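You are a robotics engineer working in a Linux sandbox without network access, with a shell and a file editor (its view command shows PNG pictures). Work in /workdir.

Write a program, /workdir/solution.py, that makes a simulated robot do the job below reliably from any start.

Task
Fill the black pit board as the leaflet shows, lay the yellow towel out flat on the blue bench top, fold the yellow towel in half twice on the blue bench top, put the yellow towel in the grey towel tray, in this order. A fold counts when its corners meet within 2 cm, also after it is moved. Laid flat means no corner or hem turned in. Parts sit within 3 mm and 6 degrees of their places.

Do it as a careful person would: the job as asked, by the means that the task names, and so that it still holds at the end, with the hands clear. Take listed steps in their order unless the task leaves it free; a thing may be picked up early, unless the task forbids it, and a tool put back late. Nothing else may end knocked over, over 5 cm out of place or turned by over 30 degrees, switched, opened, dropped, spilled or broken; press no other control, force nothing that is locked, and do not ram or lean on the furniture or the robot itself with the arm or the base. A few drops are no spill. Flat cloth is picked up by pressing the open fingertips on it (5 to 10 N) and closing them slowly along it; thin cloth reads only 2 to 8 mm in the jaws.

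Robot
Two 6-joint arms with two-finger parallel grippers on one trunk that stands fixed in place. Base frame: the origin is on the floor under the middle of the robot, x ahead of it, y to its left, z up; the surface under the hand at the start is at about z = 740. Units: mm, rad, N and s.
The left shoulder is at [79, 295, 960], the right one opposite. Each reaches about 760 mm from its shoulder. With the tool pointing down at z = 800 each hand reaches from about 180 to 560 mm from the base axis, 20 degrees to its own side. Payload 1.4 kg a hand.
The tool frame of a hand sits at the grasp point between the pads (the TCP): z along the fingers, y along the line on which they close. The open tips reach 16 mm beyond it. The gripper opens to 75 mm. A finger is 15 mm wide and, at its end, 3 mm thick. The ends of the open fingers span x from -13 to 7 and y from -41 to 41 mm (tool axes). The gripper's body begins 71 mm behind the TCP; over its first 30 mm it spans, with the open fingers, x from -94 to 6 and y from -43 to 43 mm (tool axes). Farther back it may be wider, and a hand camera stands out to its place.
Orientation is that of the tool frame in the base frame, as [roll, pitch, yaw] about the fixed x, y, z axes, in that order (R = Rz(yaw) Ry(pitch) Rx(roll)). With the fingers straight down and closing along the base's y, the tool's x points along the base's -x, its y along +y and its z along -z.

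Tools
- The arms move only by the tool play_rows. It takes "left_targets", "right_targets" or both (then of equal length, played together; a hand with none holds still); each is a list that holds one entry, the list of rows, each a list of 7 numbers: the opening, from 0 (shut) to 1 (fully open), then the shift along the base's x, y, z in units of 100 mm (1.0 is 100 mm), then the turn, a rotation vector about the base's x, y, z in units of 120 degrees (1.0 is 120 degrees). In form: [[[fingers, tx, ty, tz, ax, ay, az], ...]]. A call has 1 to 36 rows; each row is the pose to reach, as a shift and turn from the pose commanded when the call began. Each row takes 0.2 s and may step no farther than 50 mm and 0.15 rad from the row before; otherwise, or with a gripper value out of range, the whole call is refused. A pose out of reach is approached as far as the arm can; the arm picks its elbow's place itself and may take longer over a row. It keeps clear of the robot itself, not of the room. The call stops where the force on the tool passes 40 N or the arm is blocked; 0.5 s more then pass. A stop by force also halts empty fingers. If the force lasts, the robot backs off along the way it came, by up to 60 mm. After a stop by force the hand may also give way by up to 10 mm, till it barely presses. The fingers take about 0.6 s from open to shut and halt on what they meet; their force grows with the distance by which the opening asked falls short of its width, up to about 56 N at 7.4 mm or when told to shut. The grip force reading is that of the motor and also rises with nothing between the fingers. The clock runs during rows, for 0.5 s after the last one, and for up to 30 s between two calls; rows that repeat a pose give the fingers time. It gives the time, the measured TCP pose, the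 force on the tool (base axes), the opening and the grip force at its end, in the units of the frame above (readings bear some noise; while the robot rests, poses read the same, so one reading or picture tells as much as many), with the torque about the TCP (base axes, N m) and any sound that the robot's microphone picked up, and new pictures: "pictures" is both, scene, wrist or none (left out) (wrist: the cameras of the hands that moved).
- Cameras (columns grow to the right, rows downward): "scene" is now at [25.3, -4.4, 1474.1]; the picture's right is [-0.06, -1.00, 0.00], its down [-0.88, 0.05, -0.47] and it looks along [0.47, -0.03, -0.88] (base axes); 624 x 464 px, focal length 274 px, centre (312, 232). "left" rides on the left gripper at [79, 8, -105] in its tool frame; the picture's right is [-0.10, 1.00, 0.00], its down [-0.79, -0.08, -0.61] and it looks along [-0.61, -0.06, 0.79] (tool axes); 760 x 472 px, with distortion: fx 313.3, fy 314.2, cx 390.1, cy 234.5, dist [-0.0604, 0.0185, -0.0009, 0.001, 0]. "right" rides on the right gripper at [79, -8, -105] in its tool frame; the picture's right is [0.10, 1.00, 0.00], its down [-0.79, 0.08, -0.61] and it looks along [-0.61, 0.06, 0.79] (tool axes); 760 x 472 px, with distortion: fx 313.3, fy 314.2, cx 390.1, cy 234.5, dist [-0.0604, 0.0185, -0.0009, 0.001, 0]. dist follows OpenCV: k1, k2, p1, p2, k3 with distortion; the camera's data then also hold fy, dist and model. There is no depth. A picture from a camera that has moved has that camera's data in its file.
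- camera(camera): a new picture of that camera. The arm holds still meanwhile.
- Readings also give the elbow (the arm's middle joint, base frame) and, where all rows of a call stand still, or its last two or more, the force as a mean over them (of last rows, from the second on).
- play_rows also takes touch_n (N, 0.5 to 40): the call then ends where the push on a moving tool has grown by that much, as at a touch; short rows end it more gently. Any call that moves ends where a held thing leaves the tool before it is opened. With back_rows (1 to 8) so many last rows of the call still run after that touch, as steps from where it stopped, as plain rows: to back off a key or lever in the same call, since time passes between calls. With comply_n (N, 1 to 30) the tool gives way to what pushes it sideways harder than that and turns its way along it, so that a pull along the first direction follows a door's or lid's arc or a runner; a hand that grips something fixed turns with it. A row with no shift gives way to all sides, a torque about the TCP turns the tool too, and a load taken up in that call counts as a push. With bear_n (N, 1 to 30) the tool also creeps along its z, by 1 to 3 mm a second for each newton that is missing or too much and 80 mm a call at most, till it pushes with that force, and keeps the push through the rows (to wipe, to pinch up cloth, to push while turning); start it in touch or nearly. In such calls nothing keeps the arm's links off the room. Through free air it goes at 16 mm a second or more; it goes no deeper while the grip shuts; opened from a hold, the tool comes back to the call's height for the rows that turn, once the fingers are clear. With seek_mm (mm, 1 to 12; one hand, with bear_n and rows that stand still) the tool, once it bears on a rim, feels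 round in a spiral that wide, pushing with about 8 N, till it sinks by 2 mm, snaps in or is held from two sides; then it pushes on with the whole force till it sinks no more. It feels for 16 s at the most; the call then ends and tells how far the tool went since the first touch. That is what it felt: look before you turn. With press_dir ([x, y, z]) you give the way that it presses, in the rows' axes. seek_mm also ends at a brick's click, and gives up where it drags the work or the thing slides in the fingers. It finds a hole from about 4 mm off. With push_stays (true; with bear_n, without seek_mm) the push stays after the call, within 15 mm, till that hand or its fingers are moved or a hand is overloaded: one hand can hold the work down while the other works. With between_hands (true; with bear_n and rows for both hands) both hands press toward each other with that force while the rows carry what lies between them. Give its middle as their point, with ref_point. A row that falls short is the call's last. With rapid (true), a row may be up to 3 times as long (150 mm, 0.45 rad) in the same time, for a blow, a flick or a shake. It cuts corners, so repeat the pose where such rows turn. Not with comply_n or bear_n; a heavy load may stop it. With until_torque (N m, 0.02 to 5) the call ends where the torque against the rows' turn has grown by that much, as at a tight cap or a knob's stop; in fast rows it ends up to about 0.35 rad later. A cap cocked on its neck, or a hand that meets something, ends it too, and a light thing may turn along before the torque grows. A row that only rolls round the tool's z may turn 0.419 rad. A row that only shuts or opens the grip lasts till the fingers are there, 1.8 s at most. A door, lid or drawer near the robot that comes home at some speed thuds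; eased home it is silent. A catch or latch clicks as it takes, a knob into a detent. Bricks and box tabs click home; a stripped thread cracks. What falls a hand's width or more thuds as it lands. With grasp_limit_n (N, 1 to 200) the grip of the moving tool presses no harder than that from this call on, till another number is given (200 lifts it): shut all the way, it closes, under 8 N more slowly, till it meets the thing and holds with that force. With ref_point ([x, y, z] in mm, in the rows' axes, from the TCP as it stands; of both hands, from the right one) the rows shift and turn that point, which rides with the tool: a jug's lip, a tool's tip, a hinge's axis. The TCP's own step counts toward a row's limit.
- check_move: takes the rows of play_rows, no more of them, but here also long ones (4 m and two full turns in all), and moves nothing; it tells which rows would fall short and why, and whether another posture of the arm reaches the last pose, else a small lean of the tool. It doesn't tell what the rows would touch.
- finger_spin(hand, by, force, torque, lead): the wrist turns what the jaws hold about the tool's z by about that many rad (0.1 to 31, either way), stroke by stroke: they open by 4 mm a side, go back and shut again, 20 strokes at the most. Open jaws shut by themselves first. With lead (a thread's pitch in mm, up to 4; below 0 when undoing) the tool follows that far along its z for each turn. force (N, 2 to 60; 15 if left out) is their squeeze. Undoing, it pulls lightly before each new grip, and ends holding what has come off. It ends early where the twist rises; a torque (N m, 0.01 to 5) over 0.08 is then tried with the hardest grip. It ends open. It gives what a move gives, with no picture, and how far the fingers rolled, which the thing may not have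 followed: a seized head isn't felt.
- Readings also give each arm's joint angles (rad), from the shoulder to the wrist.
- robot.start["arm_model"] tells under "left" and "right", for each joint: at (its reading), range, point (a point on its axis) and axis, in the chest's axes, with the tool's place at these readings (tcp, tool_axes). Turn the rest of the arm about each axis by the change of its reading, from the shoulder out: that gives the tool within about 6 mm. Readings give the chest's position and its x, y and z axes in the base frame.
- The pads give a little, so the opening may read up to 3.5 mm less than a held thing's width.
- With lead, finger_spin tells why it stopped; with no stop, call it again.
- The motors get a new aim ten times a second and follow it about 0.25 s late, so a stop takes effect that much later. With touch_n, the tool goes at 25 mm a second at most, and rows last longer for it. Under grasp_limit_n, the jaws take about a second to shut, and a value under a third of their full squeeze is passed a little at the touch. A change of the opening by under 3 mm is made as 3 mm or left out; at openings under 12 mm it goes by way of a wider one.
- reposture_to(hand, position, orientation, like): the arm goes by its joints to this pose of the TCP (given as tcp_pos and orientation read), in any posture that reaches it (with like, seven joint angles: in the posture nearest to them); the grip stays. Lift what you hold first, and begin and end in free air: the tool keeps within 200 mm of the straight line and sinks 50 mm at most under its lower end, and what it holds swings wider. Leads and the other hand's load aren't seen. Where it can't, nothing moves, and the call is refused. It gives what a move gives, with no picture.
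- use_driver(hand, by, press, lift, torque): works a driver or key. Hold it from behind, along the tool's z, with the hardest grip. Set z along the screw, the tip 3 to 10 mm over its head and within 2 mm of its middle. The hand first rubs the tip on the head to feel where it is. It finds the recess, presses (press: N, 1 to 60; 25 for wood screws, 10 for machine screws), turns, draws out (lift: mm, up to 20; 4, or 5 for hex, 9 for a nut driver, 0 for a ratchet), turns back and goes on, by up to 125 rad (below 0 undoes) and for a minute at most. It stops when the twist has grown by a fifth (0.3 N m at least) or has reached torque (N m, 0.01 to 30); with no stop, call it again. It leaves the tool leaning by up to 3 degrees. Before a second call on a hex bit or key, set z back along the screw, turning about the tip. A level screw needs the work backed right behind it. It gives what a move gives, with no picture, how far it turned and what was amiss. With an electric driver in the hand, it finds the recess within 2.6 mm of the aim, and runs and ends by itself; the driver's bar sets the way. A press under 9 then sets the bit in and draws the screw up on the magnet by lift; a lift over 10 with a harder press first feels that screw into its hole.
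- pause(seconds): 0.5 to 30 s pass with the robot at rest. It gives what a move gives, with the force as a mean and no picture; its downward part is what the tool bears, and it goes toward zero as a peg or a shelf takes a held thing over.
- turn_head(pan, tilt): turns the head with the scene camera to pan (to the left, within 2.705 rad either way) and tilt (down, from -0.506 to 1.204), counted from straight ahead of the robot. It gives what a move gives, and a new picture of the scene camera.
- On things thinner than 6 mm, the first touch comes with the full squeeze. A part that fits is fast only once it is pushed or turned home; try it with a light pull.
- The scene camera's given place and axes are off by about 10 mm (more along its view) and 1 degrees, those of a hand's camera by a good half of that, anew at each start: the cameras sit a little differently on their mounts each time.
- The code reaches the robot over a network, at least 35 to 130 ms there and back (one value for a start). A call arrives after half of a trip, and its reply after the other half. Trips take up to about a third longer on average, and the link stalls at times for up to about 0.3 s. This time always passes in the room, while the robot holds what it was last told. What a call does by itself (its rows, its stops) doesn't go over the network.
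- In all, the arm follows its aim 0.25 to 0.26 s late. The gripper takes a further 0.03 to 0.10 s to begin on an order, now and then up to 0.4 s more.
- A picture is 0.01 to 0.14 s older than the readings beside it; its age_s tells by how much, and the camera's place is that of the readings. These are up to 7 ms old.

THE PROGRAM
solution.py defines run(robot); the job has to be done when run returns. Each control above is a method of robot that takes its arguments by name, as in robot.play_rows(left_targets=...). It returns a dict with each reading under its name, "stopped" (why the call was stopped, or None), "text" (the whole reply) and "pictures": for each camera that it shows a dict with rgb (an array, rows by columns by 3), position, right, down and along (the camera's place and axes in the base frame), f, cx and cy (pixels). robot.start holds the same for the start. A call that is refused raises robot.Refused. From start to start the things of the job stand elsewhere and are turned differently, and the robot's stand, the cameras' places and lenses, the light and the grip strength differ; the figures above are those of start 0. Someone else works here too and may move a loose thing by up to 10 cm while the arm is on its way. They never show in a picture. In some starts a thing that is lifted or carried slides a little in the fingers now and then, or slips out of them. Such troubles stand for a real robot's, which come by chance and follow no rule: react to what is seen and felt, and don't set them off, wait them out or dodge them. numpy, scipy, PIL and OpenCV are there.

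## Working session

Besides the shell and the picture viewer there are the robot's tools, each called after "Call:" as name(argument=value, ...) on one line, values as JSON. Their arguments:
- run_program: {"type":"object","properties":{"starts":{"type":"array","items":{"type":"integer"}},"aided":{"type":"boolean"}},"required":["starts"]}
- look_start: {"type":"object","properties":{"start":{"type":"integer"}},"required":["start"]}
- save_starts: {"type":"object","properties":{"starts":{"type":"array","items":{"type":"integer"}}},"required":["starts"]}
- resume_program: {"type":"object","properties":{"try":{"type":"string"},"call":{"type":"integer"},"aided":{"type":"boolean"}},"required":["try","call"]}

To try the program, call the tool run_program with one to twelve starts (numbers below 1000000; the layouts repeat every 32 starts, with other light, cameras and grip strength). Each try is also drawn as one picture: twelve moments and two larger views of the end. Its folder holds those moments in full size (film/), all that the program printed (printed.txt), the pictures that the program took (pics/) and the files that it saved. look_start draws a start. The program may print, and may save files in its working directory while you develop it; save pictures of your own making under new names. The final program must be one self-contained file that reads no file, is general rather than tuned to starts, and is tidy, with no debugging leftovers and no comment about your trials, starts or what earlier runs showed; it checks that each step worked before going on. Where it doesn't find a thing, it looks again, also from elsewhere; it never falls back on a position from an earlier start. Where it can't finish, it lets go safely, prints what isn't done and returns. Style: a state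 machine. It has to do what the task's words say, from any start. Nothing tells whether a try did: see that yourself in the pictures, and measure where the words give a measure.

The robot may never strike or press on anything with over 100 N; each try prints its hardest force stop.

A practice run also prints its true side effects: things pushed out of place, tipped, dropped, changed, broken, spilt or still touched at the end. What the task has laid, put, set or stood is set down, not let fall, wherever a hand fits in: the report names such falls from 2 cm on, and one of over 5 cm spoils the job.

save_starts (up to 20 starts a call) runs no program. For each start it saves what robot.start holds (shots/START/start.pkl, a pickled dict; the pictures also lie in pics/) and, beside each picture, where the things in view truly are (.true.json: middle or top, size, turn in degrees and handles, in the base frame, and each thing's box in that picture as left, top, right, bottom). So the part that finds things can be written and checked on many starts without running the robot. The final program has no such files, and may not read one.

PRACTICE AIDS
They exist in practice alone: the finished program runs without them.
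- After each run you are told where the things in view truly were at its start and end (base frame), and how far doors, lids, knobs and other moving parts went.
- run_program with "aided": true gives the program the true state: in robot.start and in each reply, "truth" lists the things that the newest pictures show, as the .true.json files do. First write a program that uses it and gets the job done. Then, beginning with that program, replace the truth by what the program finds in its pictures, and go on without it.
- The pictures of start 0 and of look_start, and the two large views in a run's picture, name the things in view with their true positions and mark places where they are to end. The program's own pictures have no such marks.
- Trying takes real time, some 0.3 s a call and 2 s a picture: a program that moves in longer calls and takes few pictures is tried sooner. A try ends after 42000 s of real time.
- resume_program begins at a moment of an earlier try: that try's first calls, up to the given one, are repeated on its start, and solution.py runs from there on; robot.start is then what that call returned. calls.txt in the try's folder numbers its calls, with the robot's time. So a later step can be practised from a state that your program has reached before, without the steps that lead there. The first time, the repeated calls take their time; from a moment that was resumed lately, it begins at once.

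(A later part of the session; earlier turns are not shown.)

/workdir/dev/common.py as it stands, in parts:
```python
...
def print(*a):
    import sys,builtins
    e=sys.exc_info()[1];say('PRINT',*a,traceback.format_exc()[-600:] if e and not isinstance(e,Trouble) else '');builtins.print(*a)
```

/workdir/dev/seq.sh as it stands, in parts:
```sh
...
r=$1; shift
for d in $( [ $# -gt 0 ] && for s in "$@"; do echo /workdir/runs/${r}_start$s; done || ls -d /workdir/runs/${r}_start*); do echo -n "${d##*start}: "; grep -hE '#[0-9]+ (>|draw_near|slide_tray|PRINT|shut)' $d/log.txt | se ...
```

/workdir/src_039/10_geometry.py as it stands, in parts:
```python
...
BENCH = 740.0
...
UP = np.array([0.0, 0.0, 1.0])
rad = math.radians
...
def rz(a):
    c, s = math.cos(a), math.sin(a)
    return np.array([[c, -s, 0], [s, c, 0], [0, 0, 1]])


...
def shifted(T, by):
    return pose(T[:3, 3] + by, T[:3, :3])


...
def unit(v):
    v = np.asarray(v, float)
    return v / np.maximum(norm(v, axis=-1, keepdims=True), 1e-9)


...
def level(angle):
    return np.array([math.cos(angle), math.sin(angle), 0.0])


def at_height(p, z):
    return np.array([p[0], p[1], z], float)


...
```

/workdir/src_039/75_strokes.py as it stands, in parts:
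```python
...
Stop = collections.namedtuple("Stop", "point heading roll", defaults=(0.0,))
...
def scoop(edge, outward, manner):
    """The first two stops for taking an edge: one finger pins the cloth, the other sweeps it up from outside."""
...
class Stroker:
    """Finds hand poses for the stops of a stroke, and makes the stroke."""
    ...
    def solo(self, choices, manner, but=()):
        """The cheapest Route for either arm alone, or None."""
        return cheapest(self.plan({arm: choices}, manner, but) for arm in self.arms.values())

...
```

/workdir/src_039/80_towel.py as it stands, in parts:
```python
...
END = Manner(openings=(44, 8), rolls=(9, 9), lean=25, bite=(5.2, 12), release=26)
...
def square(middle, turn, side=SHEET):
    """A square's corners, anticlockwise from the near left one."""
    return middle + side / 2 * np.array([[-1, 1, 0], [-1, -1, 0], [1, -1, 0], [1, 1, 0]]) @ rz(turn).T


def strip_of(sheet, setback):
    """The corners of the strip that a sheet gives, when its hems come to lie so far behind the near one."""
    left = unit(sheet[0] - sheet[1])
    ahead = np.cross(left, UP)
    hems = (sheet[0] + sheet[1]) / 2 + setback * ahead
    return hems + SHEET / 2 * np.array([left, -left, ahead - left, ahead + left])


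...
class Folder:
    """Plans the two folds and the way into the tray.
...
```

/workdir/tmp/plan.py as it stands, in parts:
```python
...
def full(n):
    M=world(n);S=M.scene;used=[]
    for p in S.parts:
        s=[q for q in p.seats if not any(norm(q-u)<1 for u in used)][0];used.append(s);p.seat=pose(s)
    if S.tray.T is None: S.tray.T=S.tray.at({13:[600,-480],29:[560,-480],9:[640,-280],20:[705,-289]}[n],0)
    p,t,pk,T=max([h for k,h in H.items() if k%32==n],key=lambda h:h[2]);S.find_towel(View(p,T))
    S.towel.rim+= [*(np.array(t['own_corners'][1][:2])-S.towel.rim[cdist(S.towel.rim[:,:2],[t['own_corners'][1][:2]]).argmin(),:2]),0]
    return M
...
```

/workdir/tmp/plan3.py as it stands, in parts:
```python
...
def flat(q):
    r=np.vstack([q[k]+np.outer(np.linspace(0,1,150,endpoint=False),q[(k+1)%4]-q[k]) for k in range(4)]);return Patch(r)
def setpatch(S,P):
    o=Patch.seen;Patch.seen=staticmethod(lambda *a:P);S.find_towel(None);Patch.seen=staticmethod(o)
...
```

```bash
cd /workdir; for s in 385 386 391 394 400 409; do echo "== $s"; awk '/>fold_again/{buf=""} {buf=buf"\n"$0} />stow|>give_up/{if(!d){print buf; d=1}}' runs/039_start$s/log.txt | sed 's/np.float64//g; s/, /,/g; s/array//g' | grep -v displacement | tail -7 | cut -c12-260; done
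```

```text
== 385

#456 >fold_again area 0.517 sides [304 153 303 147] flaw 9 q01 [[316,209],[316,-95]] | open 0.53 pairs [315,200,3]+[10,5,4] [325,-97,3]+[-10,12,3]
#463 shut END [('l',[398,-64],'1/35/9','1/35/-55','miss',[1,-1,1],[6,-11,-2],8.6)] was pairs [315,200,3]+[10,5,5] [325,-97,3]+[-10,12,3]
#464 lifted [7.9] pairs [315,188,3]+[10,5,4] [340,-103,3]+[-19,10,16]
#467 carry ([('l',[391,168,23],([2.,0.,2.]),5.0)],'at [313,188,3] rel [[9,6,3],[9,11,19],[16,-52,36]] GAP 67 flat 63')
#468 letgo [('l',[393,169,24],5.0)] at [313,188,3] rel [[9,6,3],[9,11,18],[16,-52,35]] GAP 67 flat 63
#472 >stow area 0.270 sides [161 156 150 151] flaw 12 q01 [[311,202],[317,41]] | open 0.28 at [310,187,3] rel [[8,6,3],[6,12,14],[4,1,22]] GAP 22 flat 13
== 386

#436 >fold_again area 0.511 sides [298 145 306 153] flaw 10 q01 [[326,-84],[390,-376]] | open 0.52 pairs [334,-89,4]+[11,9,7] [402,-376,3]+[-5,5,5]
#443 shut END [('r',[461,-336],'12/35/9','12/35/-55','miss',[1,0,-3],[16,-1,-6],6.1)] was pairs [334,-89,4]+[11,9,7] [402,-376,3]+[-5,5,6]
#444 lifted [4.8] pairs [335,-98,4]+[10,10,7] [415,-375,3]+[-9,2,8]
#447 carry ([('r',[411,-110,23],([1.,3.,2.]),4.6)],'at [334,-97,3] rel [[10,9,7],[19,4,20],[22,-21,44]] GAP 53 flat 32')
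#448 letgo [('r',[412,-109,25],4.6)] at [334,-98,4] rel [[10,10,6],[19,5,19],[22,-19,42]] GAP 51 flat 31
#452 >stow area 0.274 sides [159 160 151 153] flaw 8 q01 [[323,-96],[363,-249]] | open 0.27 at [330,-100,3] rel [[9,10,6],[14,3,16],[9,-16,22]] GAP 31 flat 26
== 391

#363 >fold_again area 0.519 sides [307 151 303 149] flaw 11 q01 [[331,138],[295,-166]] | open 0.52 pairs [330,128,5]+[10,7,6] [304,-168,3]+[-9,14,2]
#370 shut END [('l',[378,-145],'-7/42/9','-7/42/-55','miss',[-2,-1,3],[4,-12,-1],6.2)] was pairs [330,128,4]+[10,7,7] [304,-168,3]+[-9,14,2]
#371 lifted [6.2] pairs [328,115,4]+[10,7,7] [320,-174,3]+[-17,11,7]
#374 carry ([('l',[401,88,24],([-1., 2., 0.]),5.1)],'at [329,116,3] rel [[10,7,5],[-2,11,15],[8,-30,47]] GAP 56 flat 42')
#375 letgo [('l',[401,89,24],5.1)] at [330,116,3] rel [[10,7,5],[-2,11,15],[8,-30,47]] GAP 56 flat 42
#379 >stow area 0.265 sides [159 154 150 148] flaw 7 q01 [[325,132],[314,-26]] | open 0.27 at [326,118,3] rel [[9,7,4],[-5,9,14],[0,5,21]] GAP 22 flat 14
== 394

#508 >fold_again area 0.506 sides [296 146 302 153] flaw 10 q01 [[332,-43],[322,-339]] | open 0.51 pairs [329,-52,5]+[12,7,7] [325,-342,3]+[-7,12,3]
#515 shut END [('r',[401,-315],'-3/35/9','-3/35/-55','miss',[1,0,1],[15,-3,-1],7.0)] was pairs [329,-52,5]+[12,7,7] [325,-342,3]+[-7,13,4]
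#516 lifted [7.0] pairs [329,-55,5]+[12,7,6] [334,-345,3]+[-11,11,17]
#519 carry ([('r',[407,-87,23],([3.,0.,3.]),6.6)],'at [329,-55,4] rel [[11,8,6],[10,-2,18],[25,-62,55]] GAP 87 flat 71')
#520 letgo [('r',[408,-87,24],6.6)] at [328,-55,4] rel [[11,7,7],[9,-2,18],[24,-62,54]] GAP 86 flat 70
#524 >stow area 0.269 sides [157 160 148 150] flaw 10 q01 [[327,-47],[327,-204]] | open 0.28 at [326,-54,4] rel [[11,7,6],[8,-3,17],[-2,-16,25]] GAP 33 flat 26
== 400

#476 >fold_again area 0.499 sides [295 144 306 147] flaw 6 q01 [[321,-19],[369,-311]] | open 0.50 pairs [317,-19,4]+[5,-2,6] [365,-304,3]+[8,-4,5]
#483 shut END [('r',[441,-271],'9/35/9','9/35/-55','miss',[-1,0,-1],[13,-1,-3],6.3)] was pairs [317,-19,4]+[5,-2,6] [365,-304,3]+[8,-4,5]
#484 lifted [5.9] pairs [318,-25,4]+[5,-4,6] [375,-309,3]+[14,1,15]
#487 carry ([('r',[401,-45,23],([3.,0.,3.]),4.5)],'at [318,-25,4] rel [[4,-4,6],[8,-33,33],[27,-26,38]] GAP 53 flat 37')
#488 letgo [('r',[402,-45,24],4.5)] at [318,-25,4] rel [[4,-5,6],[7,-34,33],[26,-28,38]] GAP 54 flat 38
#492 >give_up area 0.274 sides [163 152 153 153] flaw 7 q01 [[316,-27],[353,-185]] | open 0.28 at [315,-25,4] rel [[4,-4,6],[17,2,17],[4,-34,23]] GAP 41 flat 38
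== 409
#373 >fold_again area 0.517 sides [305 151 306 147] flaw 11 q01 [[342,173],[309,-131]] | open 0.52 pairs [341,162,3]+[7,7,9] [307,-118,5]+[13,-16,0] [320,-134,5]+[-13,16,0]
#379   stop: stopped in row 7 (left hand): the held thing left the tool; the commanded pose is now the measured one
#380 shut END [('l',[392,-108],'-6/42/9','-6/42/-55','miss',[0,0,4],[16,-17,1],6.4)] was pairs [341,162,3]+[7,7,9] [307,-118,5]+[13,-16,0] [320,-134,5]+[-13,16,0]
#381 lifted [6.4] pairs [334,143,3]+[7,6,9] [346,-148,4]+[-23,11,1]
#384 carry ([('l',[412,126,24],([-1.,-2., 3.]),6.2)],'at [334,144,3] rel [[7,7,6],[3,16,15],[11,-29,52]] GAP 61 flat 46')
#385 letgo [('l',[412,126,24],6.2)] at [334,144,3] rel [[7,7,6],[1,16,14],[13,-27,51]] GAP 59 flat 45
#389 >stow area 0.269 sides [158 156 155 147] flaw 6 q01 [[336,163],[325,6]] | open 0.27 at [334,144,3] rel [[6,7,5],[-1,16,11],[5,10,22]] GAP 25 flat 16
```

```bash
cd /workdir; python dev/states.py 4 039_start404:0-3 039_start390:1-4 039_start411:1-4; sed -n '/#558 >fold/,$p' runs/039_start401/log.txt | sed 's/np.float64//g; s/, /,/g; s/array//g' | cut -c12-300
```

```text
12
#558 >fold area 0.995 sides [294 294 295 298] flaw 7 q01 [[300,-10],[298,-304]] | open 1.00 [[594,-11,3],[298,-11,5],[296,-304,3],[591,-308,5]]
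#558 see_corners ([[298.0,-10.0],[297.0,-305.0]],'guess',[[300.0,-10.0],[298.0,-304.0]])
#561 displacement ('l',([-2.5,-7.5]),0.0)
#562 displacement ('r',([-0. ,-2.5]),0.01)
#567 shut HEM [('l',[329,-31],'-90/15/9','-90/15/27','miss',[1,0,3],[1,-4,-2],3.7),('r',[328,-297],'-90/15/9','-90/15/27','miss',[0,-1,1],[4,0,-4],3.7)] was [[594,-11,3],[298,-11,5],[296,-304,3],[591,-308,5]]
#568 lifted [3.7,3.7] [[587,-10,3],[327,-10,25],[325,-303,31],[586,-307,5]]
#572 carry ([('l',[291,-30,299],([-0.,-1.,-1.]),3.7),('r',[289,-296,299],([-2., 0.,-2.]),3.7)],'[[304,-15,24],[287,-15,293],[288,-303,298],[306,-311,30]]')
#574 carry ([('l',[461,-31,139],([-2., 1., 1.]),3.7),('r',[459,-297,139],([-4., 0., 1.]),3.7)],'[[333,-14,3],[456,-15,138],[458,-301,140],[344,-303,3]]')
#575 see_corners ([[314.0,-11.0],[318.0,-309.0]],'guess',[[337.0,-9.0],[335.0,-305.0]])
#577 carry ([('l',[346,-24,17],([ 2.,-1., 4.]),3.7),('r',[340,-292,17],([ 1.,-0., 1.]),3.7)],'pairs [333,-14,3]+[16,8,14] [343,-302,3]+[-5,3,11]')
#578 letgo [('l',[346,-25,17],3.7),('r',[341,-292,17],3.7)] pairs [333,-14,3]+[15,9,10] [343,-302,2]+[-5,4,12]
#582 >give_up area 0.460 sides [303 131 303 136] flaw 9 q01 [[310,-5],[314,-308]] | open 0.48 pairs [329,-13,3]+[-5,9,17] [339,-302,3]+[-26,5,15]
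#584 PRINT Not done: the towel is not folded twice; the towel is not in the tray,or the tray is not back in its place. 
```

View /workdir/tmp/a.png

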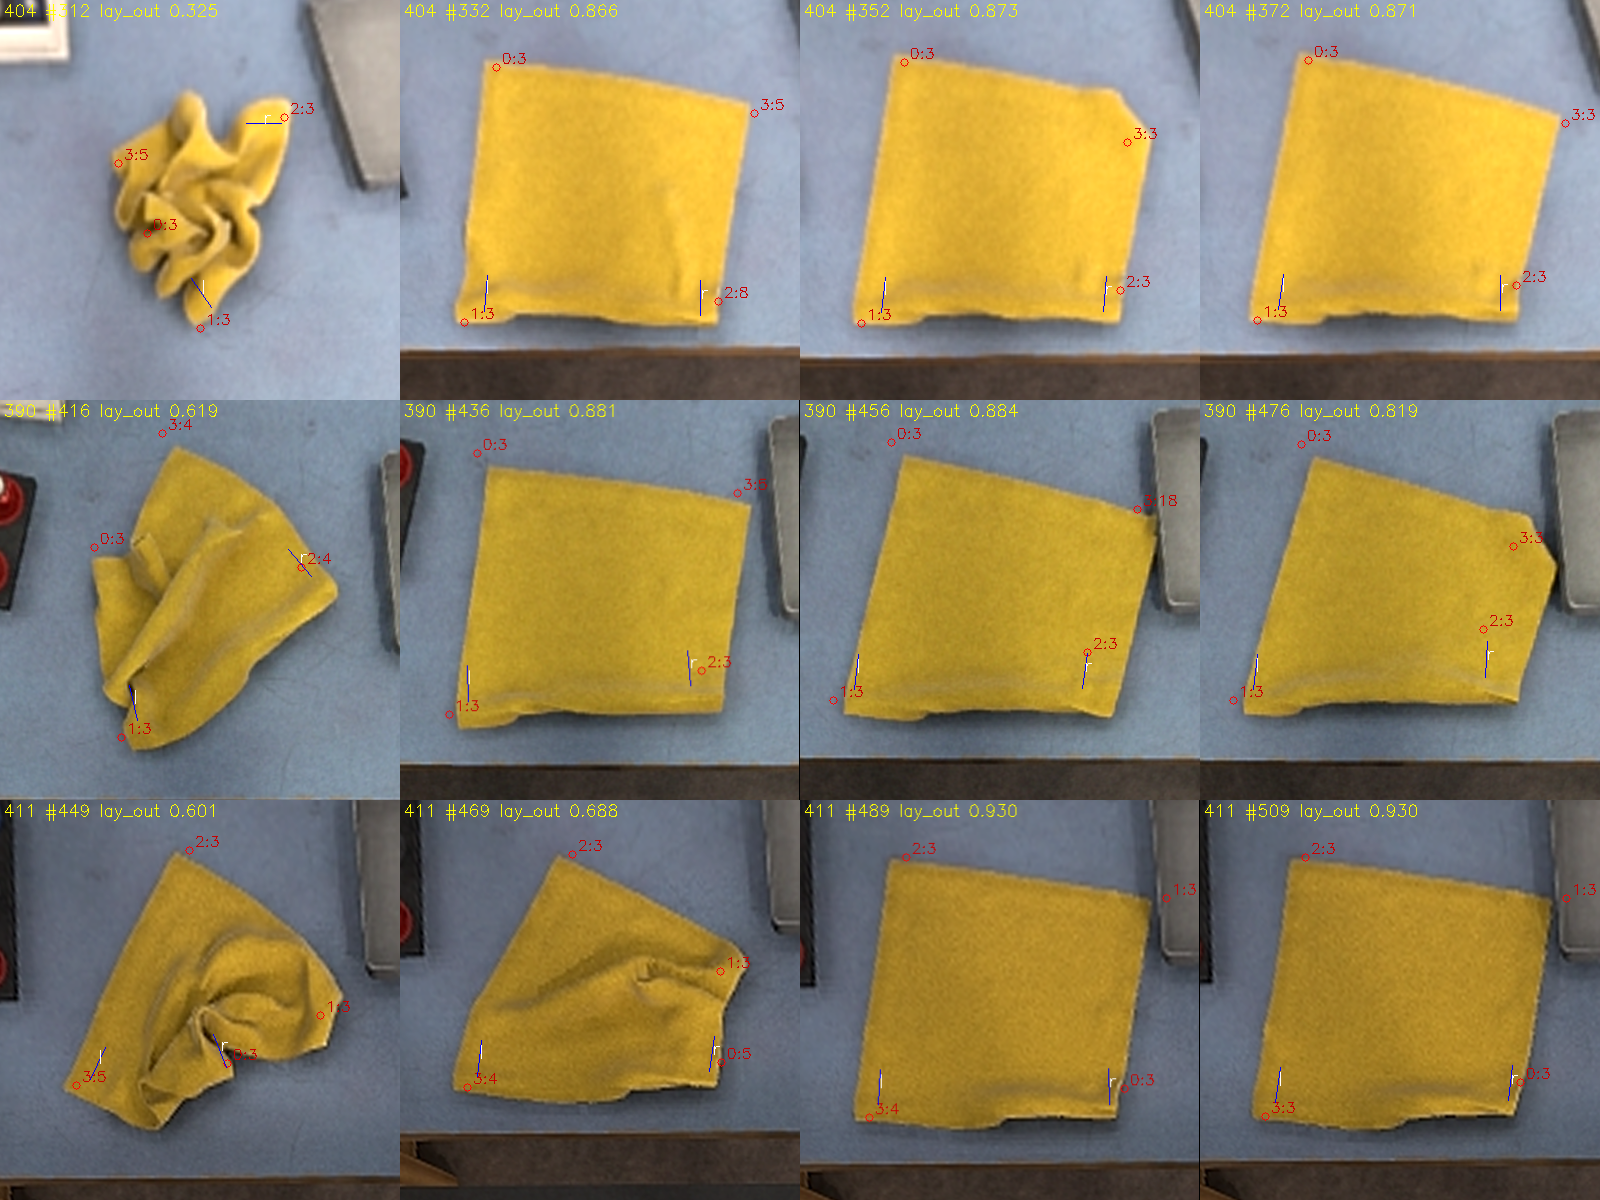

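```bash
cd /workdir; for s in 385 386 391 394 409; do echo "== $s"; sed -n '/shut STACK/,$p' runs/039_start$s/log.txt | sed 's/np.float64//g; s/, /,/g; s/array//g' | grep -v displacement | head -8 | cut -c12-260; done
```

```text
== 385
#479 shut STACK [('r',[398,85],'4/25/15','1/25/32','miss',[1,1,1],[16,15,1],8.9)] was at [310,187,3] rel [[8,6,3],[6,12,14],[4,1,22]] GAP 22 flat 13
#480 lifted [8.6] at [318,198,3] rel [[8,6,3],[5,10,15],[6,-2,22]] GAP 23 flat 12
#483 carry ([('r',[415,49,54],([-3.,-3.,-3.]),8.6)],'at [311,127,3] rel [[7,8,3],[2,10,15],[5,-2,21]] GAP 22 flat 12')
#485 carry ([('r',[483,-53,54],([-0.,-1., 3.]),8.6)],'at [362,-16,3] rel [[4,9,3],[-1,10,15],[5,0,21]] GAP 22 flat 12')
#487 carry ([('r',[553,-162,54],([1.,2.,3.]),8.6)],'at [429,-101,5] rel [[5,8,1],[4,9,16],[10,1,29]] GAP 31 flat 10')
#489 carry ([('r',[571,-286,22],([4.,5.,0.]),8.6)],'at [487,-164,7] rel [[6,3,5],[4,-2,17],[6,-14,22]] GAP 27 flat 17')
#490 letgo [('r',[572,-286,23],8.6)] at [490,-166,7] rel [[6,3,5],[4,-2,17],[5,-13,21]] GAP 25 flat 16
#494 >put_tray_back area 0.307 sides [162 168 155 176] flaw 16 q01 [[487,-160],[490,-322]] | open 0.26 at [490,-165,7] rel [[6,3,5],[4,-2,17],[5,-14,21]] GAP 26 flat 17
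== 386
#469 shut STACK [('r',[435,-190],'16/25/15','-24/25/32','miss',[1,1,-2],[7,5,-4],8.7)] was at [330,-100,3] rel [[9,9,6],[14,2,16],[9,-16,22]] GAP 30 flat 25
#470 lifted [8.6] at [330,-105,3] rel [[8,10,6],[11,3,17],[7,-16,22]] GAP 31 flat 26
#473 carry ([('r',[453,-219,54],([-1., 0., 1.]),8.4)],'at [346,-154,3] rel [[7,11,6],[11,5,16],[8,-15,21]] GAP 30 flat 26')
#475 carry ([('r',[515,-308,54],([-1.,-1.,-1.]),8.4)],'at [406,-249,3] rel [[6,11,6],[11,5,16],[8,-14,21]] GAP 29 flat 25')
#477 carry ([('r',[559,-405,54],([4.,1.,2.]),8.4)],'at [465,-307,24] rel [[12,7,9],[13,-7,22],[8,-26,28]] GAP 39 flat 33')
#479 carry ([('r',[529,-500,22],([4.,4.,1.]),8.2)],'at [501,-350,8] rel [[11,-2,6],[5,-12,15],[-9,-25,21]] GAP 34 flat 30')
#480 letgo [('r',[530,-500,22],8.2)] at [503,-352,8] rel [[11,-2,6],[6,-12,15],[-9,-25,21]] GAP 34 flat 30
#484 >put_tray_back area 0.305 sides [165 167 155 171] flaw 11 q01 [[498,-349],[451,-507]] | open 0.27 at [503,-352,8] rel [[11,-2,6],[5,-12,15],[-9,-24,20]] GAP 33 flat 30
== 391
#396 shut STACK [('r',[398,9],'-2/25/15','30/25/32','miss',[2,1,2],[11,8,-1],8.6)] was at [326,117,3] rel [[9,8,4],[-5,10,14],[0,5,21]] GAP 22 flat 14
#397 lifted [8.6] at [333,121,3] rel [[9,7,5],[-6,10,14],[0,3,21]] GAP 21 flat 15
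#400 carry ([('r',[404,-23,54],([-1.,-1.,-1.]),8.6)],'at [326,73,3] rel [[9,7,5],[-7,9,14],[0,2,21]] GAP 21 flat 16')
#402 carry ([('r',[430,-116,54],([-2.,-3., 1.]),8.2)],'at [332,-43,3] rel [[7,10,5],[-8,7,14],[0,2,21]] GAP 21 flat 15')
#404 carry ([('r',[472,-207,54],([-1., 2., 3.]),8.2)],'at [356,-139,3] rel [[6,10,4],[-4,3,14],[5,-1,20]] GAP 21 flat 12')
#406 carry ([('r',[523,-295,22],([0.,1.,1.]),8.2)],'at [396,-233,7] rel [[6,13,6],[-2,6,16],[8,1,21]] GAP 22 flat 14')
#407 letgo [('r',[523,-294,21],8.2)] at [396,-232,7] rel [[6,12,6],[-2,5,16],[8,0,21]] GAP 22 flat 13
#411 >put_tray_back area 0.280 sides [160 152 160 157] flaw 10 q01 [[392,-228],[472,-367]] | open 0.26 at [396,-233,7] rel [[6,13,6],[-2,6,16],[7,0,22]] GAP 23 flat 14
== 394
#541 shut STACK [('r',[411,-165],'1/35/15','-5/35/32','miss',[-1,-2,1],[11,6,1],9.1)] was at [326,-54,4] rel [[11,7,6],[8,-3,17],[-2,-16,25]] GAP 33 flat 26
#542 lifted [8.8] at [335,-48,3] rel [[11,7,7],[6,-3,18],[-3,-18,24]] GAP 33 flat 29
#545 carry ([('r',[421,-200,55],([-2.,-2.,-2.]),8.8)],'at [328,-105,3] rel [[10,9,7],[5,-3,17],[-1,-19,23]] GAP 34 flat 30')
#547 carry ([('r',[471,-301,55],([-0.,-1., 1.]),8.4)],'at [360,-230,3] rel [[8,10,7],[6,-2,17],[4,-19,23]] GAP 33 flat 29')
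#549 carry ([('r',[518,-407,55],([1.,2.,2.]),8.4)],'at [409,-318,7] rel [[9,6,1],[5,-6,20],[3,-21,38]] GAP 46 flat 28')
#551 carry ([('r',[520,-523,23],([5.,2.,3.]),8.4)],'at [460,-387,8] rel [[9,2,7],[-2,-15,17],[-9,-30,22]] GAP 40 flat 37')
#552 letgo [('r',[522,-523,25],8.4)] at [461,-387,8] rel [[10,1,7],[-2,-15,17],[-9,-30,22]] GAP 39 flat 36
#556 >put_tray_back area 0.311 sides [171 170 156 166] flaw 14 q01 [[461,-382],[431,-550]] | open 0.27 at [462,-385,8] rel [[9,1,7],[-3,-15,17],[-11,-29,22]] GAP 39 flat 36
== 409
#406 shut STACK [('r',[410,42],'-1/15/15','5/15/32','miss',[2,2,-1],[7,8,-6],8.6)] was at [334,144,3] rel [[7,7,5],[-1,16,12],[5,10,22]] GAP 25 flat 16
#407 lifted [8.5] at [335,146,3] rel [[6,8,6],[-3,16,14],[5,10,20]] GAP 23 flat 16
#410 carry ([('r',[421,13,53],([-2.,-4.,-4.]),8.5)],'at [331,90,3] rel [[5,9,6],[-5,15,13],[3,10,19]] GAP 22 flat 16')
#412 carry ([('r',[465,-70,53],([-1.,-0., 4.]),8.5)],'at [360,-21,3] rel [[2,9,6],[-10,13,12],[0,10,19]] GAP 21 flat 16')
#414 carry ([('r',[511,-158,53],([-1., 2., 3.]),8.5)],'at [399,-89,12] rel [[4,8,2],[-8,8,12],[2,4,21]] GAP 21 flat 12')
#416 carry ([('r',[527,-257,21],([7.,4.,1.]),8.5)],'at [444,-148,7] rel [[6,8,7],[-5,7,17],[2,1,20]] GAP 20 flat 11')
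#417 letgo [('r',[529,-257,21],8.5)] at [445,-147,7] rel [[6,8,7],[-5,8,17],[1,1,20]] GAP 20 flat 11
#421 >put_tray_back area 0.290 sides [165 165 151 160] flaw 10 q01 [[445,-132],[445,-297]] | open 0.26 at [445,-145,7] rel [[6,8,7],[-5,8,16],[1,0,20]] GAP 20 flat 11
```

```bash
cd /workdir; for d in runs/039_start*; do grep -A9 'shut HEM' $d/log.txt | sed 's/np.float64//g; s/, /,/g; s/array//g' | awk -v s=${d##*start} '/carry/&&n<1{n++; m=$0; sub(/.*\x27\[\[/,"[[",m); print s, "hang", m} /see_corners/{print s, substr($0,index($0,"see_c"))} />/{print s, substr($0,index($0,">")); n=0}' | cut -c1-200; done
```

```text
384 hang [[313,141,30],[310,142,296],[267,-136,297],[289,-145,32]]')
384 see_corners ([[348.0,142.0],[308.0,-151.0]],'guess',[[362.0,135.0],[314.0,-157.0]])
384 >lay_out area 0.520 sides [306 151 302 151] flaw 14 q01 [[347,152],[304,-151]] | open 0.52 pairs [347,140,6]+[11,10,5] [314,-153,3]+[-10,18,2]
385 hang [[298,200,27],[279,199,296],[269,-87,297],[271,-88,33]]')
385 see_corners ([[316.0,200.0],[321.0,-95.0]],'guess',[[327.0,204.0],[323.0,-92.0]])
385 >fold_again area 0.517 sides [304 153 303 147] flaw 9 q01 [[316,209],[316,-95]] | open 0.53 pairs [315,200,3]+[10,5,4] [325,-97,3]+[-10,12,3]
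386 hang [[311,-53,28],[299,-59,297],[324,-346,295],[351,-343,28]]')
386 see_corners ([[333.0,-51.0],[356.0,-346.0]],'guess',[[343.0,-51.0],[364.0,-346.0]])
386 >fold_again area 0.518 sides [304 150 304 150] flaw 11 q01 [[331,-42],[352,-345]] | open 0.51 pairs [337,-49,4]+[11,9,7] [364,-345,3]+[-10,14,3]
391 hang [[319,128,26],[296,128,292],[257,-150,296],[277,-163,32]]')
391 see_corners ([[332.0,128.0],[299.0,-167.0]],'guess',[[344.0,124.0],[306.0,-170.0]])
391 >fold_again area 0.519 sides [307 151 303 149] flaw 11 q01 [[331,138],[295,-166]] | open 0.52 pairs [330,128,5]+[10,7,6] [304,-168,3]+[-9,14,2]
394 hang [[303,-44,26],[291,-49,295],[285,-335,297],[301,-340,31]]')
394 see_corners ([[330.0,-42.0],[324.0,-339.0]],'guess',[[341.0,-44.0],[335.0,-339.0]])
394 >fold_again area 0.520 sides [303 151 303 150] flaw 11 q01 [[331,-34],[321,-337]] | open 0.52 pairs [329,-42,5]+[12,7,7] [327,-339,3]+[-9,14,4]
397 hang [[301,-51,22],[294,-54,291],[283,-338,294],[309,-345,29]]')
397 see_corners ([[331.0,-49.0],[320.0,-344.0]],'guess',[[346.0,-49.0],[329.0,-344.0]])
397 >fold_again area 0.519 sides [304 151 304 149] flaw 11 q01 [[331,-39],[314,-342]] | open 0.53 pairs [328,-48,5]+[14,7,6] [320,-344,3]+[-8,15,3]
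400 hang [[295,-8,28],[277,-18,298],[325,-299,296],[336,-300,29]]')
400 see_corners ([[306.0,-9.0],[368.0,-298.0]],'guess',[[323.0,-3.0],[376.0,-294.0]])
400 >fold_again area 0.517 sides [302 148 303 152] flaw 9 q01 [[303,-3],[369,-297]] | open 0.53 pairs [303,-9,3]+[13,8,6] [371,-299,3]+[-7,11,6]
401 hang [[305,-12,22],[276,-18,300],[285,-299,296],[300,-305,30]]')
401 see_corners ([[316.0,-6.0],[324.0,-301.0]],'guess',[[332.0,-7.0],[332.0,-303.0]])
401 >fold_again area 0.516 sides [302 148 305 151] flaw 12 q01 [[314,2],[321,-300]] | open 0.51 pairs [316,-6,4]+[11,8,10] [325,-301,3]+[-7,12,4]
401 hang [[304,-15,24],[287,-15,293],[288,-303,298],[306,-311,30]]')
401 see_corners ([[314.0,-11.0],[318.0,-309.0]],'guess',[[337.0,-9.0],[335.0,-305.0]])
401 >give_up area 0.460 sides [303 131 303 136] flaw 9 q01 [[310,-5],[314,-308]] | open 0.48 pairs [329,-13,3]+[-5,9,17] [339,-302,3]+[-26,5,15]
409 hang [[319,164,31],[307,153,295],[281,-126,293],[288,-128,27]]')
409 see_corners ([[344.0,163.0],[313.0,-132.0]],'guess',[[357.0,157.0],[330.0,-138.0]])
409 >fold_again area 0.517 sides [305 151 306 147] flaw 11 q01 [[342,173],[309,-131]] | open 0.52 pairs [341,162,3]+[7,7,9] [307,-118,5]+[13,-16,0] [320,-134,5]+[-13,16,0]
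```

```bash
cd /workdir; cat tmp/plan4.py | head -40; cat dev/lib.py | head -40; cat dev/mock_towel.py | head -80; cat dev/build.sh
```

```text
exec(open('/workdir/tmp/plan3.py').read().split("if __name__=='__main__':\n  for n in map(int,sys.argv[1:]):")[0])
for n in map(int,sys.argv[1:]):
    p,t,pk,T=max([h for k,h in H.items() if k%32==n],key=lambda h:h[2])
    M=full(n);K=Stroker(M);F=Folder(K);P=Spreader(F);S=M.scene;t0=time.time();S.find_towel(View(p,T));S.note_tray(S.tray.T);home=S.tray.T
    tr=(*S.tray.spot()[0][:2].astype(int).tolist(),round(math.degrees(wrap(S.tray.spot()[1],math.pi/2))))
    try: place,shift=P.make_room()
    except Trouble as e: print(n,tr,e,'%.0fs'%(time.time()-t0),flush=True);continue
    S.tray.T=shifted(S.tray.T,shift);t1=time.time();q=square(place.middle,place.turn);setpatch(S,flat(q));c,sb=F.scheme(q);strip=strip_of(q,sb);m=(strip+strip[[1,0,3,2]])/2;stack=np.array([strip[0],m[1],m[2],strip[3]]);f2=brief(F.second_fold(strip));S.tray.T=home
    print(n,tr,'%.0fs'%(t1-t0),place.middle[:2].astype(int),round(math.degrees(place.turn)),shift[:2].astype(int) if shift.any() else '',sb,'|2',f2,"|3",brief(F.stowing(stack)),(home[:2,3]-stack.mean(0)[:2]).astype(int),flush=True)
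import glob, pickle, json, time, os, sys
for _f in sorted(glob.glob('/workdir/src/[0-9]*.py')):
    exec(compile(open(_f).read(), _f, 'exec'))
np.set_printoptions(precision=2, suppress=True, linewidth=170)
def given(pic): return pose(pic['position'], Rotation.from_matrix(np.array([pic['right'],pic['down'],pic['along']]).T).as_matrix())
def read_pose(d,h): return pose(d[h+'_tcp_pos'],Rotation.from_euler('xyz',d[h+'_orientation']).as_matrix())
def draw(view, fits, scale=2, crop=True):
    im=cv2.resize(view.rgb[...,::-1].astype(np.uint8),None,fx=scale,fy=scale,interpolation=cv2.INTER_CUBIC); allp=[]
    for f in fits:
        for v,o,uv,cl in f.edges:
            if v is not view: continue
            pr=v.project(apply(f.T,o.points)); ok=(abs(((pr-uv)*o.normal).sum(1))<1.2)&(cl>0); allp.append(pr)
            for p,k in zip(pr,ok): cv2.circle(im,tuple(np.round(((p+.5)*scale-.5)*4).astype(int).tolist()),4,(0,255,0) if k else (255,0,255),-1,cv2.LINE_AA,2)
    if crop and allp and len(np.vstack(allp)):
        a=np.vstack(allp);lo=np.maximum((a.min(0)-15)*scale,0).astype(int);hi=((a.max(0)+15)*scale).astype(int);im=im[lo[1]:hi[1],lo[0]:hi[0]]
    return im[::-1,::-1].copy() if view.size[0]==760 else im
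def sheet(ims,out,cols,w,h):
    rows=-(-len(ims)//cols);M=np.zeros((rows*h,cols*w,3),np.uint8)
    for k,i in enumerate(ims):
        s=min(w/i.shape[1],h/i.shape[0]);i=cv2.resize(i,(max(1,int(i.shape[1]*s)),max(1,int(i.shape[0]*s))),interpolation=cv2.INTER_AREA if s<1 else cv2.INTER_CUBIC)
        M[k//cols*h:k//cols*h+i.shape[0],k%cols*w:k%cols*w+i.shape[1]]=i
    cv2.imwrite(out,M)
def hull_dist(view,solid_pts,T,uv_flat):
    l=apply(inv(view.T)@T,solid_pts);f=l[:,:2]/l[:,2:]*view.focal[0]
    r=cv2.convexHull(f.astype(np.float32),returnPoints=False).ravel();a=f[r];n=unit(np.roll(a,-1,0)-a)[:,::-1]*[1,-1]
    return (uv_flat@n.T-(a*n).sum(1)).max(1)
def flat_of(view,uv):
    l=view.rays(uv)@view.T[:3,:3];return l[:,:2]/l[:,2:]*view.focal[0]
def finger_solids(w): return [Solid(p.points+[0,s*w/2,0],BLACK) for s in (1,-1) for p in FINGERS[s]]+PALM
def mount_of(h,pics):
    """camera pose in the tool frame from pictures of equal opening"""
    V=[View(p,CAMERA_MOUNT[h]) for p,w in pics];S=finger_solids(pics[0][1])
    G=[pose(-CAMERA_MOUNT[h][:3,2]*d) for d in range(-30,36,5)]
    T0=max((slide(v,S,G,50,behind=ANY_BACKDROP)[0] for v in V[:3]),key=lambda a:a[0])[1]
    f=Fit(V,S,pose(T0[:3,3]),[8,8,10,.3,.3,.3],prior=np.eye(4),reaches=(12,8,5,3,2),behind=ANY_BACKDROP)
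    return inv(f.T)@CAMERA_MOUNT[h],f
def load(run):
    L=[]
    with open(glob.glob(f'/workdir/runs/{run}')[0]+'/log.pkl','rb') as f:
        while True:
"""mock_towel.py START: smoke test of the towel states with a scripted towel (needs the logged build)"""
import sys
src=open('/workdir/dev/mock.py').read().split("runpy.run_path")[0];exec(src)
exec(open('/workdir/tmp/plan.py').read().split("if __name__")[0].split('\n',1)[1])
G={};exec(compile(open('/workdir/solution.py').read(),'solution.py','exec'),G)
J=G['Job'](m);S=J.scene;W=full(START_%32).scene
for n in('bench','board','tray','leaflet'): getattr(S,n).T=getattr(W,n).T
for p,q in zip(S.parts,W.parts): p.seat=q.seat
def flat(q): return G['Patch'](np.vstack([q[k]+np.outer(np.linspace(0,1,150,endpoint=False),q[(k+1)%4]-q[k]) for k in range(4)]))
p,t,pk,T=max([h for k,h in H.items() if k%32==START_%32],key=lambda h:h[2]);cur=[G['Patch'].seen(G['View'](p,T),*S.bounds())];wid=[4]
G['Patch'].seen=staticmethod(lambda *a,**k:cur[0])
J.survey=lambda:(J.mover.park(),S.find_towel(None),S.note_tray(S.tray.T));S.note_tray(S.tray.T)
pr=m.play_rows
def play(**k):
    r=pr(**k)
    for h,a in m.arms.items(): a.width=max(a.width,wid[0]);r[h+'_gripper_width']=a.width
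    return r
m.play_rows=play
d0=G['Stroker'].displacement;G['Stroker'].displacement=lambda s,a,p:(d0(s,a,p)[0]*0,0)
def after(o,n,f,pre=None):
    g=getattr(o,n)
    def h(*a):
        if pre: pre(*a)
        r=g(*a);f(r,*a);return r
    setattr(o,n,h)
def setq(q): cur[0]=flat(q)
after(J.spreader,'slide_tray',lambda r,s:setattr(S.tray,'T',shifted(S.tray.T,s)))
after(J.spreader,'spread',lambda r,pl,f:r and setq(square(*pl[1:])));after(J.spreader,'draw_near',lambda r,pl:setq(square(*pl[1:],280)))
after(J.folder,'fold',lambda *a:wid.__setitem__(0,7),lambda sb:setq(strip_of(cur[0].quad(),sb)))
def half(r,paths,m):
    s=cur[0].quad()
    if m is G['END']: wid[0]=10;setq(np.where(np.array([1,0,0,1])[:,None]>0,s,(s+s[[1,0,3,2]])/2))
    if m is G['STACK']: setq(square(*S.tray.spot(),150))
after(J.stroker,'lay',half)
J.check_board=lambda:J.finish;J.stage=J.see_towel;J.run()
#!/bin/bash
# build.sh [dev files...] : concatenates src (+ dev additions) into solution.py
cd /workdir
python - "$@" <<'P'
import glob,sys
parts=[open(f).read().strip('\n') for f in sorted(glob.glob('src/[0-9]*.py'))+sys.argv[1:]]
open('solution.py','w').write('\n\n\n'.join(parts)+'\n')
compile(open('solution.py').read(),'solution.py','exec')
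P
grep -hoE '^(def |class )?[A-Za-z_]+( =|\(|:)' src/[0-9]*.py | sed -E 's/^(def|class) //; s/( =|\(|:)//' | sort | uniq -d | sed 's/^/DUPLICATE /'
```

```bash
cd /workdir; cat dev/pics.py; python dev/pics.py 3 039_start385:464-468 039_start394:516-520 039_start409:381-385
```

```text
"""pics.py cols run:call ... : the pictures of those (1-based) log entries; run:a-b for a range"""
exec(open('/workdir/dev/lib.py').read())
ims=[];cols=int(sys.argv[1]);C={}
for a in sys.argv[2:]:
    run,n=a.split(':');L=C.setdefault(run,None) or load(run);C[run]=L;lo,hi=(n.split('-')*2)[:2] if '-' in n else (n,n)
    for k in range(int(lo),int(hi)+1):
        for name,p in L[k-1][2].get('pictures',{}).items():
            im=p['rgb'][...,::-1];im=(im if name=='scene' else im[::-1,::-1]).copy();cv2.putText(im,f'{run[-3:]} #{k} {name}',(4,22),0,.8,(0,255,255),2);ims.append(im)
W=1600//cols;sheet(ims,'/workdir/tmp/a.png',cols,W,int(W*.62));print(len(ims))
6
```

View /workdir/tmp/a.png

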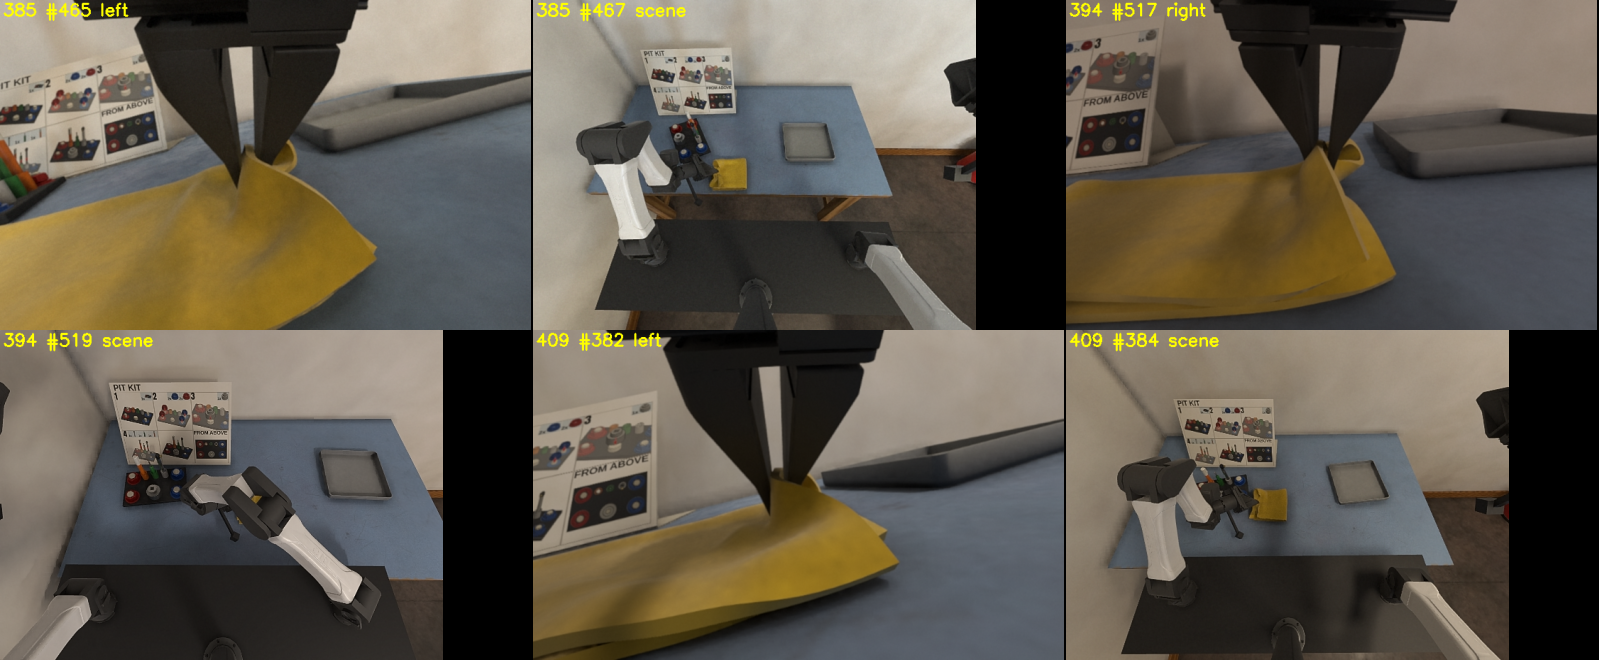

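```bash
cd /workdir; grep -hE '>(lay_out|fold) area 0.9' runs/038_start*/log.txt runs/039_start*/log.txt | sed 's/.*#//' | awk '{printf "%s %s %s %s %s %s %s fl%s open %s\n",$1,$2,$4,$6,$7,$8,$9,$11,$16}' | sort -k3 | awk '$3>0.94'; cat tmp/plan3.py | head -24
```

```text
324 >lay_out 0.942 [274 300 298 283] fl18 open 0.96
320 >lay_out 0.952 [292 298 279 291] fl28 open 0.95
327 >lay_out 0.960 [280 300 290 293] fl22 open 0.96
344 >fold 0.969 [283 297 298 290] fl11 open 0.99
349 >fold 0.971 [288 296 294 291] fl8 open 0.99
339 >fold 0.977 [283 297 298 294] fl8 open 0.98
450 >lay_out 0.980 [290 297 296 291] fl8 open 0.99
358 >fold 0.985 [290 292 295 299] fl6 open 0.99
340 >fold 0.988 [294 295 295 294] fl8 open 1.00
394 >fold 0.988 [295 293 293 297] fl8 open 1.00
356 >fold 0.990 [294 296 294 294] fl5 open 1.00
403 >fold 0.992 [294 295 298 295] fl7 open 1.00
618 >fold 0.992 [295 295 296 295] fl6 open 1.00
432 >fold 0.992 [295 296 294 296] fl5 open 0.99
347 >fold 0.994 [294 295 297 295] fl7 open 1.00
342 >fold 0.994 [296 294 295 296] fl5 open 1.00
558 >fold 0.995 [294 294 295 298] fl7 open 1.00
360 >fold 0.997 [296 295 296 296] fl5 open 1.00
470 >fold 0.997 [296 296 294 297] fl6 open 1.00
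398 >fold 0.999 [295 296 296 298] fl6 open 1.00
exec(open('/workdir/tmp/plan.py').read().split("if __name__")[0])
class Done(Exception): pass
def flat(q):
    r=np.vstack([q[k]+np.outer(np.linspace(0,1,150,endpoint=False),q[(k+1)%4]-q[k]) for k in range(4)]);return Patch(r)
def setpatch(S,P):
    o=Patch.seen;Patch.seen=staticmethod(lambda *a:P);S.find_towel(None);Patch.seen=staticmethod(o)
if __name__=='__main__':
  for n in map(int,sys.argv[1:]):
    p,t,pk,T=max([h for k,h in H.items() if k%32==n],key=lambda h:h[2])
    M=full(n);K=Stroker(M);F=Folder(K);P=Spreader(F);S=M.scene;t0=time.time();S.find_towel(View(p,T))
    try: place,shift=P.make_room()
    except Trouble as e: print(n,e);continue
    S.tray.T=shifted(S.tray.T,shift);got=[];t1=time.time()
    def pinch(route,m): got.append(route);raise Done
    K.pinch=pinch
    def go(f,*a):
        got.clear()
        try: f(*a)
        except Done: return brief(got[0])
    a=pk and go(P.spread,place,USUAL_FACING);t2=time.time();d=pk and not a and go(P.draw_near,place)
    q=square(place.middle,place.turn);setpatch(S,flat(q));b=go(P.spread,place,USUAL_FACING);far=go(P.spread,place,0.);c,sb,way=F.scheme(q)
    print(n,'%.0f+%.0fs'%(t1-t0,t2-t1),place.middle[:2].astype(int),round(math.degrees(place.turn)),shift[:2].astype(int) if shift.any() else '','H',a,d or '','|F',b and b.split()[0],'far',far and far.split()[0],'|',sb,way,brief(F.first_fold(q[:2],strip_of(q,sb)[:2])),flush=True)
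```

```bash
cd /workdir; sed -n 1,30p tmp/plan.py | cut -c1-220; cat > tmp/t31.py <<'E'
exec(open('/workdir/tmp/plan3.py').read().split("if __name__=='__main__':\n  for n in map(int,sys.argv[1:]):")[0])
M=full(16);K=Stroker(M);F=Folder(K);S=M.scene
for th in (S.board,S.tray,S.leaflet): th.T=shifted(th.T,[900,0,0])
def f2(strip,roll,share):
    lead, other = strip[1]+share*(strip[2]-strip[1]), strip[0]+share*(strip[3]-strip[0])
    along = unit(other - lead);stops = scoop(lead, -along, END)
    start, goal = at_height(stops[1].point, BENCH), other - 38 * along + 4 * unit(strip[0] - strip[3])
    for angle in np.radians([35, 70, 110, 145, 180]):
        point = start + (goal - start) * (1 - math.cos(angle)) / 2 + UP * (7 + 100 * math.sin(angle) + 4.5 * angle)
        stops.append(Stop(point, stops[0].heading, min(rad(roll), 0.4 * angle)))
    return K.solo([(0, stops)], END)
for roll,share in((55,.5),(45,.5),(35,.5)):
  for x in (320,360):
    for turn in (-15,0,15):
        row=[]
        for y in range(-240,161,40):
            q=square(np.array([x+148,y,BENCH]),0);q=(q-[x,y,0])@rz(rad(turn)).T+[x,y,0];st=strip_of(q,0);setpatch(S,flat(st));r=f2(st,roll,share)
            row.append('%s%4.1f/%2d'%(list(r.paths)[0].hand[0],r.cost,round(math.degrees(math.asin(list(r.paths.values())[0][0][:3,2]@level(rad(turn)))))) if r else '   --   ')
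        print(roll,x,'%3d'%turn,' '.join(row),flush=True)
E
time python tmp/t31.py
```

```text
exec(open('/workdir/dev/fake.py').read())
H=pickle.load(open('/workdir/tmp/heaps.pkl','rb'))
def full(n):
    M=world(n);S=M.scene;used=[]
    for p in S.parts:
        s=[q for q in p.seats if not any(norm(q-u)<1 for u in used)][0];used.append(s);p.seat=pose(s)
    if S.tray.T is None: S.tray.T=S.tray.at({13:[600,-480],29:[560,-480],9:[640,-280],20:[705,-289]}[n],0)
    p,t,pk,T=max([h for k,h in H.items() if k%32==n],key=lambda h:h[2]);S.find_towel(View(p,T))
    S.towel.rim+= [*(np.array(t['own_corners'][1][:2])-S.towel.rim[cdist(S.towel.rim[:,:2],[t['own_corners'][1][:2]]).argmin(),:2]),0]
    return M
def style(T):
    h=bearing(np.cross(T[:3,1],UP));return round(math.degrees(h)),round(math.degrees(math.asin(T[:3,2]@level(h)))),round(math.degrees(math.asin(T[2,1])))
def brief(r): return r and '%.1f '%r.cost+' '.join(a.hand[0]+str(style(P[0]))+str(style(P[-1])) for a,P in r.paths.items()).replace(', ',',')
if __name__=='__main__':
  for n in map(int,sys.argv[1:] or range(32)):
    M=full(n);F=Folder(Stroker(M));P=Spreader(F);t0=time.time()
    try: place,shift=P.make_room()
    except Trouble as e: print(n,e,'%.0fs'%(time.time()-t0));continue
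    M.scene.tray.T=shifted(M.scene.tray.T,shift);t1=time.time()-t0
    q=square(place.middle,place.turn);c,sb,way=F.scheme(q);ahead=level(place.turn);strip=q[[0,1,1,0]]+np.outer([0,0,150,150],ahead)+sb*ahead
    stack=np.where(np.array([1,0,0,1])[:,None]==(way>0),strip,(strip+strip[[1,0,3,2]])/2)
    _,a,b=M.scene.towel.hems()[0];s=P.spreading(a,b,place)
    print(n,'%.0fs'%t1,place.middle[:2].astype(int),round(math.degrees(place.turn)),shift[:2].astype(int) if shift.any() else '',sb,way,'|1: %.1f'%F.first_fold(q,sb,way).cost,'|2:',brief(F.second_fold(strip,way)),'|3:',b
55 320 -15 r 1.9/42    --       --       --       --    l 2.7/42 l 0.8/35 l 0.2/25 l 0.0/25 l 0.0/25 l 0.0/25
55 320   0 r 0.4/25 r 0.8/35 r 2.3/42    --       --       --    l 2.8/35 l 0.6/35 l 0.0/25 l 0.0/25 l 0.0/25
55 320  15 r 0.7/15    --       --       --       --       --       --       --       --    l 1.0/15 l 0.5/15
55 360 -15 r 2.2/42    --       --       --       --    l 3.7/42 l 1.6/35 l 0.5/35 l 0.0/25 l 0.0/25 l 0.0/25
55 360   0 r 0.5/35 r 1.0/35 r 2.4/42    --       --       --    l 3.8/42 l 1.5/35 l 0.5/35 l 0.0/25 l 0.0/25
55 360  15 r 0.0/25 r 0.0/25 r 0.5/35 r 1.2/35 r 2.6/42    --       --       --       --    l 0.6/25 l 0.0/25
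45 320 -15 r 0.5/35 r 1.1/35    --       --       --    l 2.7/42 l 0.8/35 l 0.2/25 l 0.0/25 l 0.0/25 l 0.0/25
45 320   0 r 0.0/25 r 0.3/25 r 0.7/35 r 2.2/42    --       --    l 2.7/35 l 0.6/35 l 0.0/25 l 0.0/25 l 0.0/25
45 320  15 r 0.3/15 r 0.4/15    --       --       --       --       --       --       --    l 0.8/15 l 0.3/15
45 360 -15 r 0.7/35 r 2.0/42    --       --       --    l 3.7/42 l 1.6/35 l 0.5/35 l 0.0/25 l 0.0/25 l 0.0/25
45 360   0 r 0.0/25 r 0.5/35 r 0.9/35 r 2.4/42    --       --    l 3.8/42 l 1.5/35 l 0.5/35 l 0.0/25 l 0.0/25
45 360  15 r 0.0/25 r 0.0/25 r 0.1/25 r 0.5/35 r 1.5/35    --       --       --    l 1.4/35 l 0.5/35 l 0.0/25
35 320 -15 r 0.0/25 r 0.3/25 r 0.9/35 r 2.9/42    --    l 2.7/42 l 0.8/35 l 0.2/25 l 0.0/25 l 0.0/25 l 0.0/25
35 320   0 r 0.0/25 r 0.0/25 r 0.1/25 r 0.6/35 r 2.0/42    --    l 2.7/42 l 0.6/35 l 0.0/25 l 0.0/25 l 0.0/25
35 320  15 r 0.3/15 r 0.3/15 r 0.3/15 r 1.6/15    --       --       --       --       --    l 0.8/15 l 0.3/15
35 360 -15 r 0.1/25 r 0.5/35 r 1.5/35    --       --    l 3.7/42 l 1.6/35 l 0.5/35 l 0.0/25 l 0.0/25 l 0.0/25
35 360   0 r 0.0/25 r 0.0/25 r 0.5/35 r 0.8/35 r 2.4/42    --    l 3.8/42 l 1.5/35 l 0.5/35 l 0.0/25 l 0.0/25
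35 360  15 r 0.0/25 r 0.0/25 r 0.0/25 r 0.2/25 r 0.6/35 r 1.9/42    --    l 3.8/42 l 1.3/35 l 0.5/35 l 0.0/25
real	0m3.824s
user	0m3.843s
sys	0m0.112s
```

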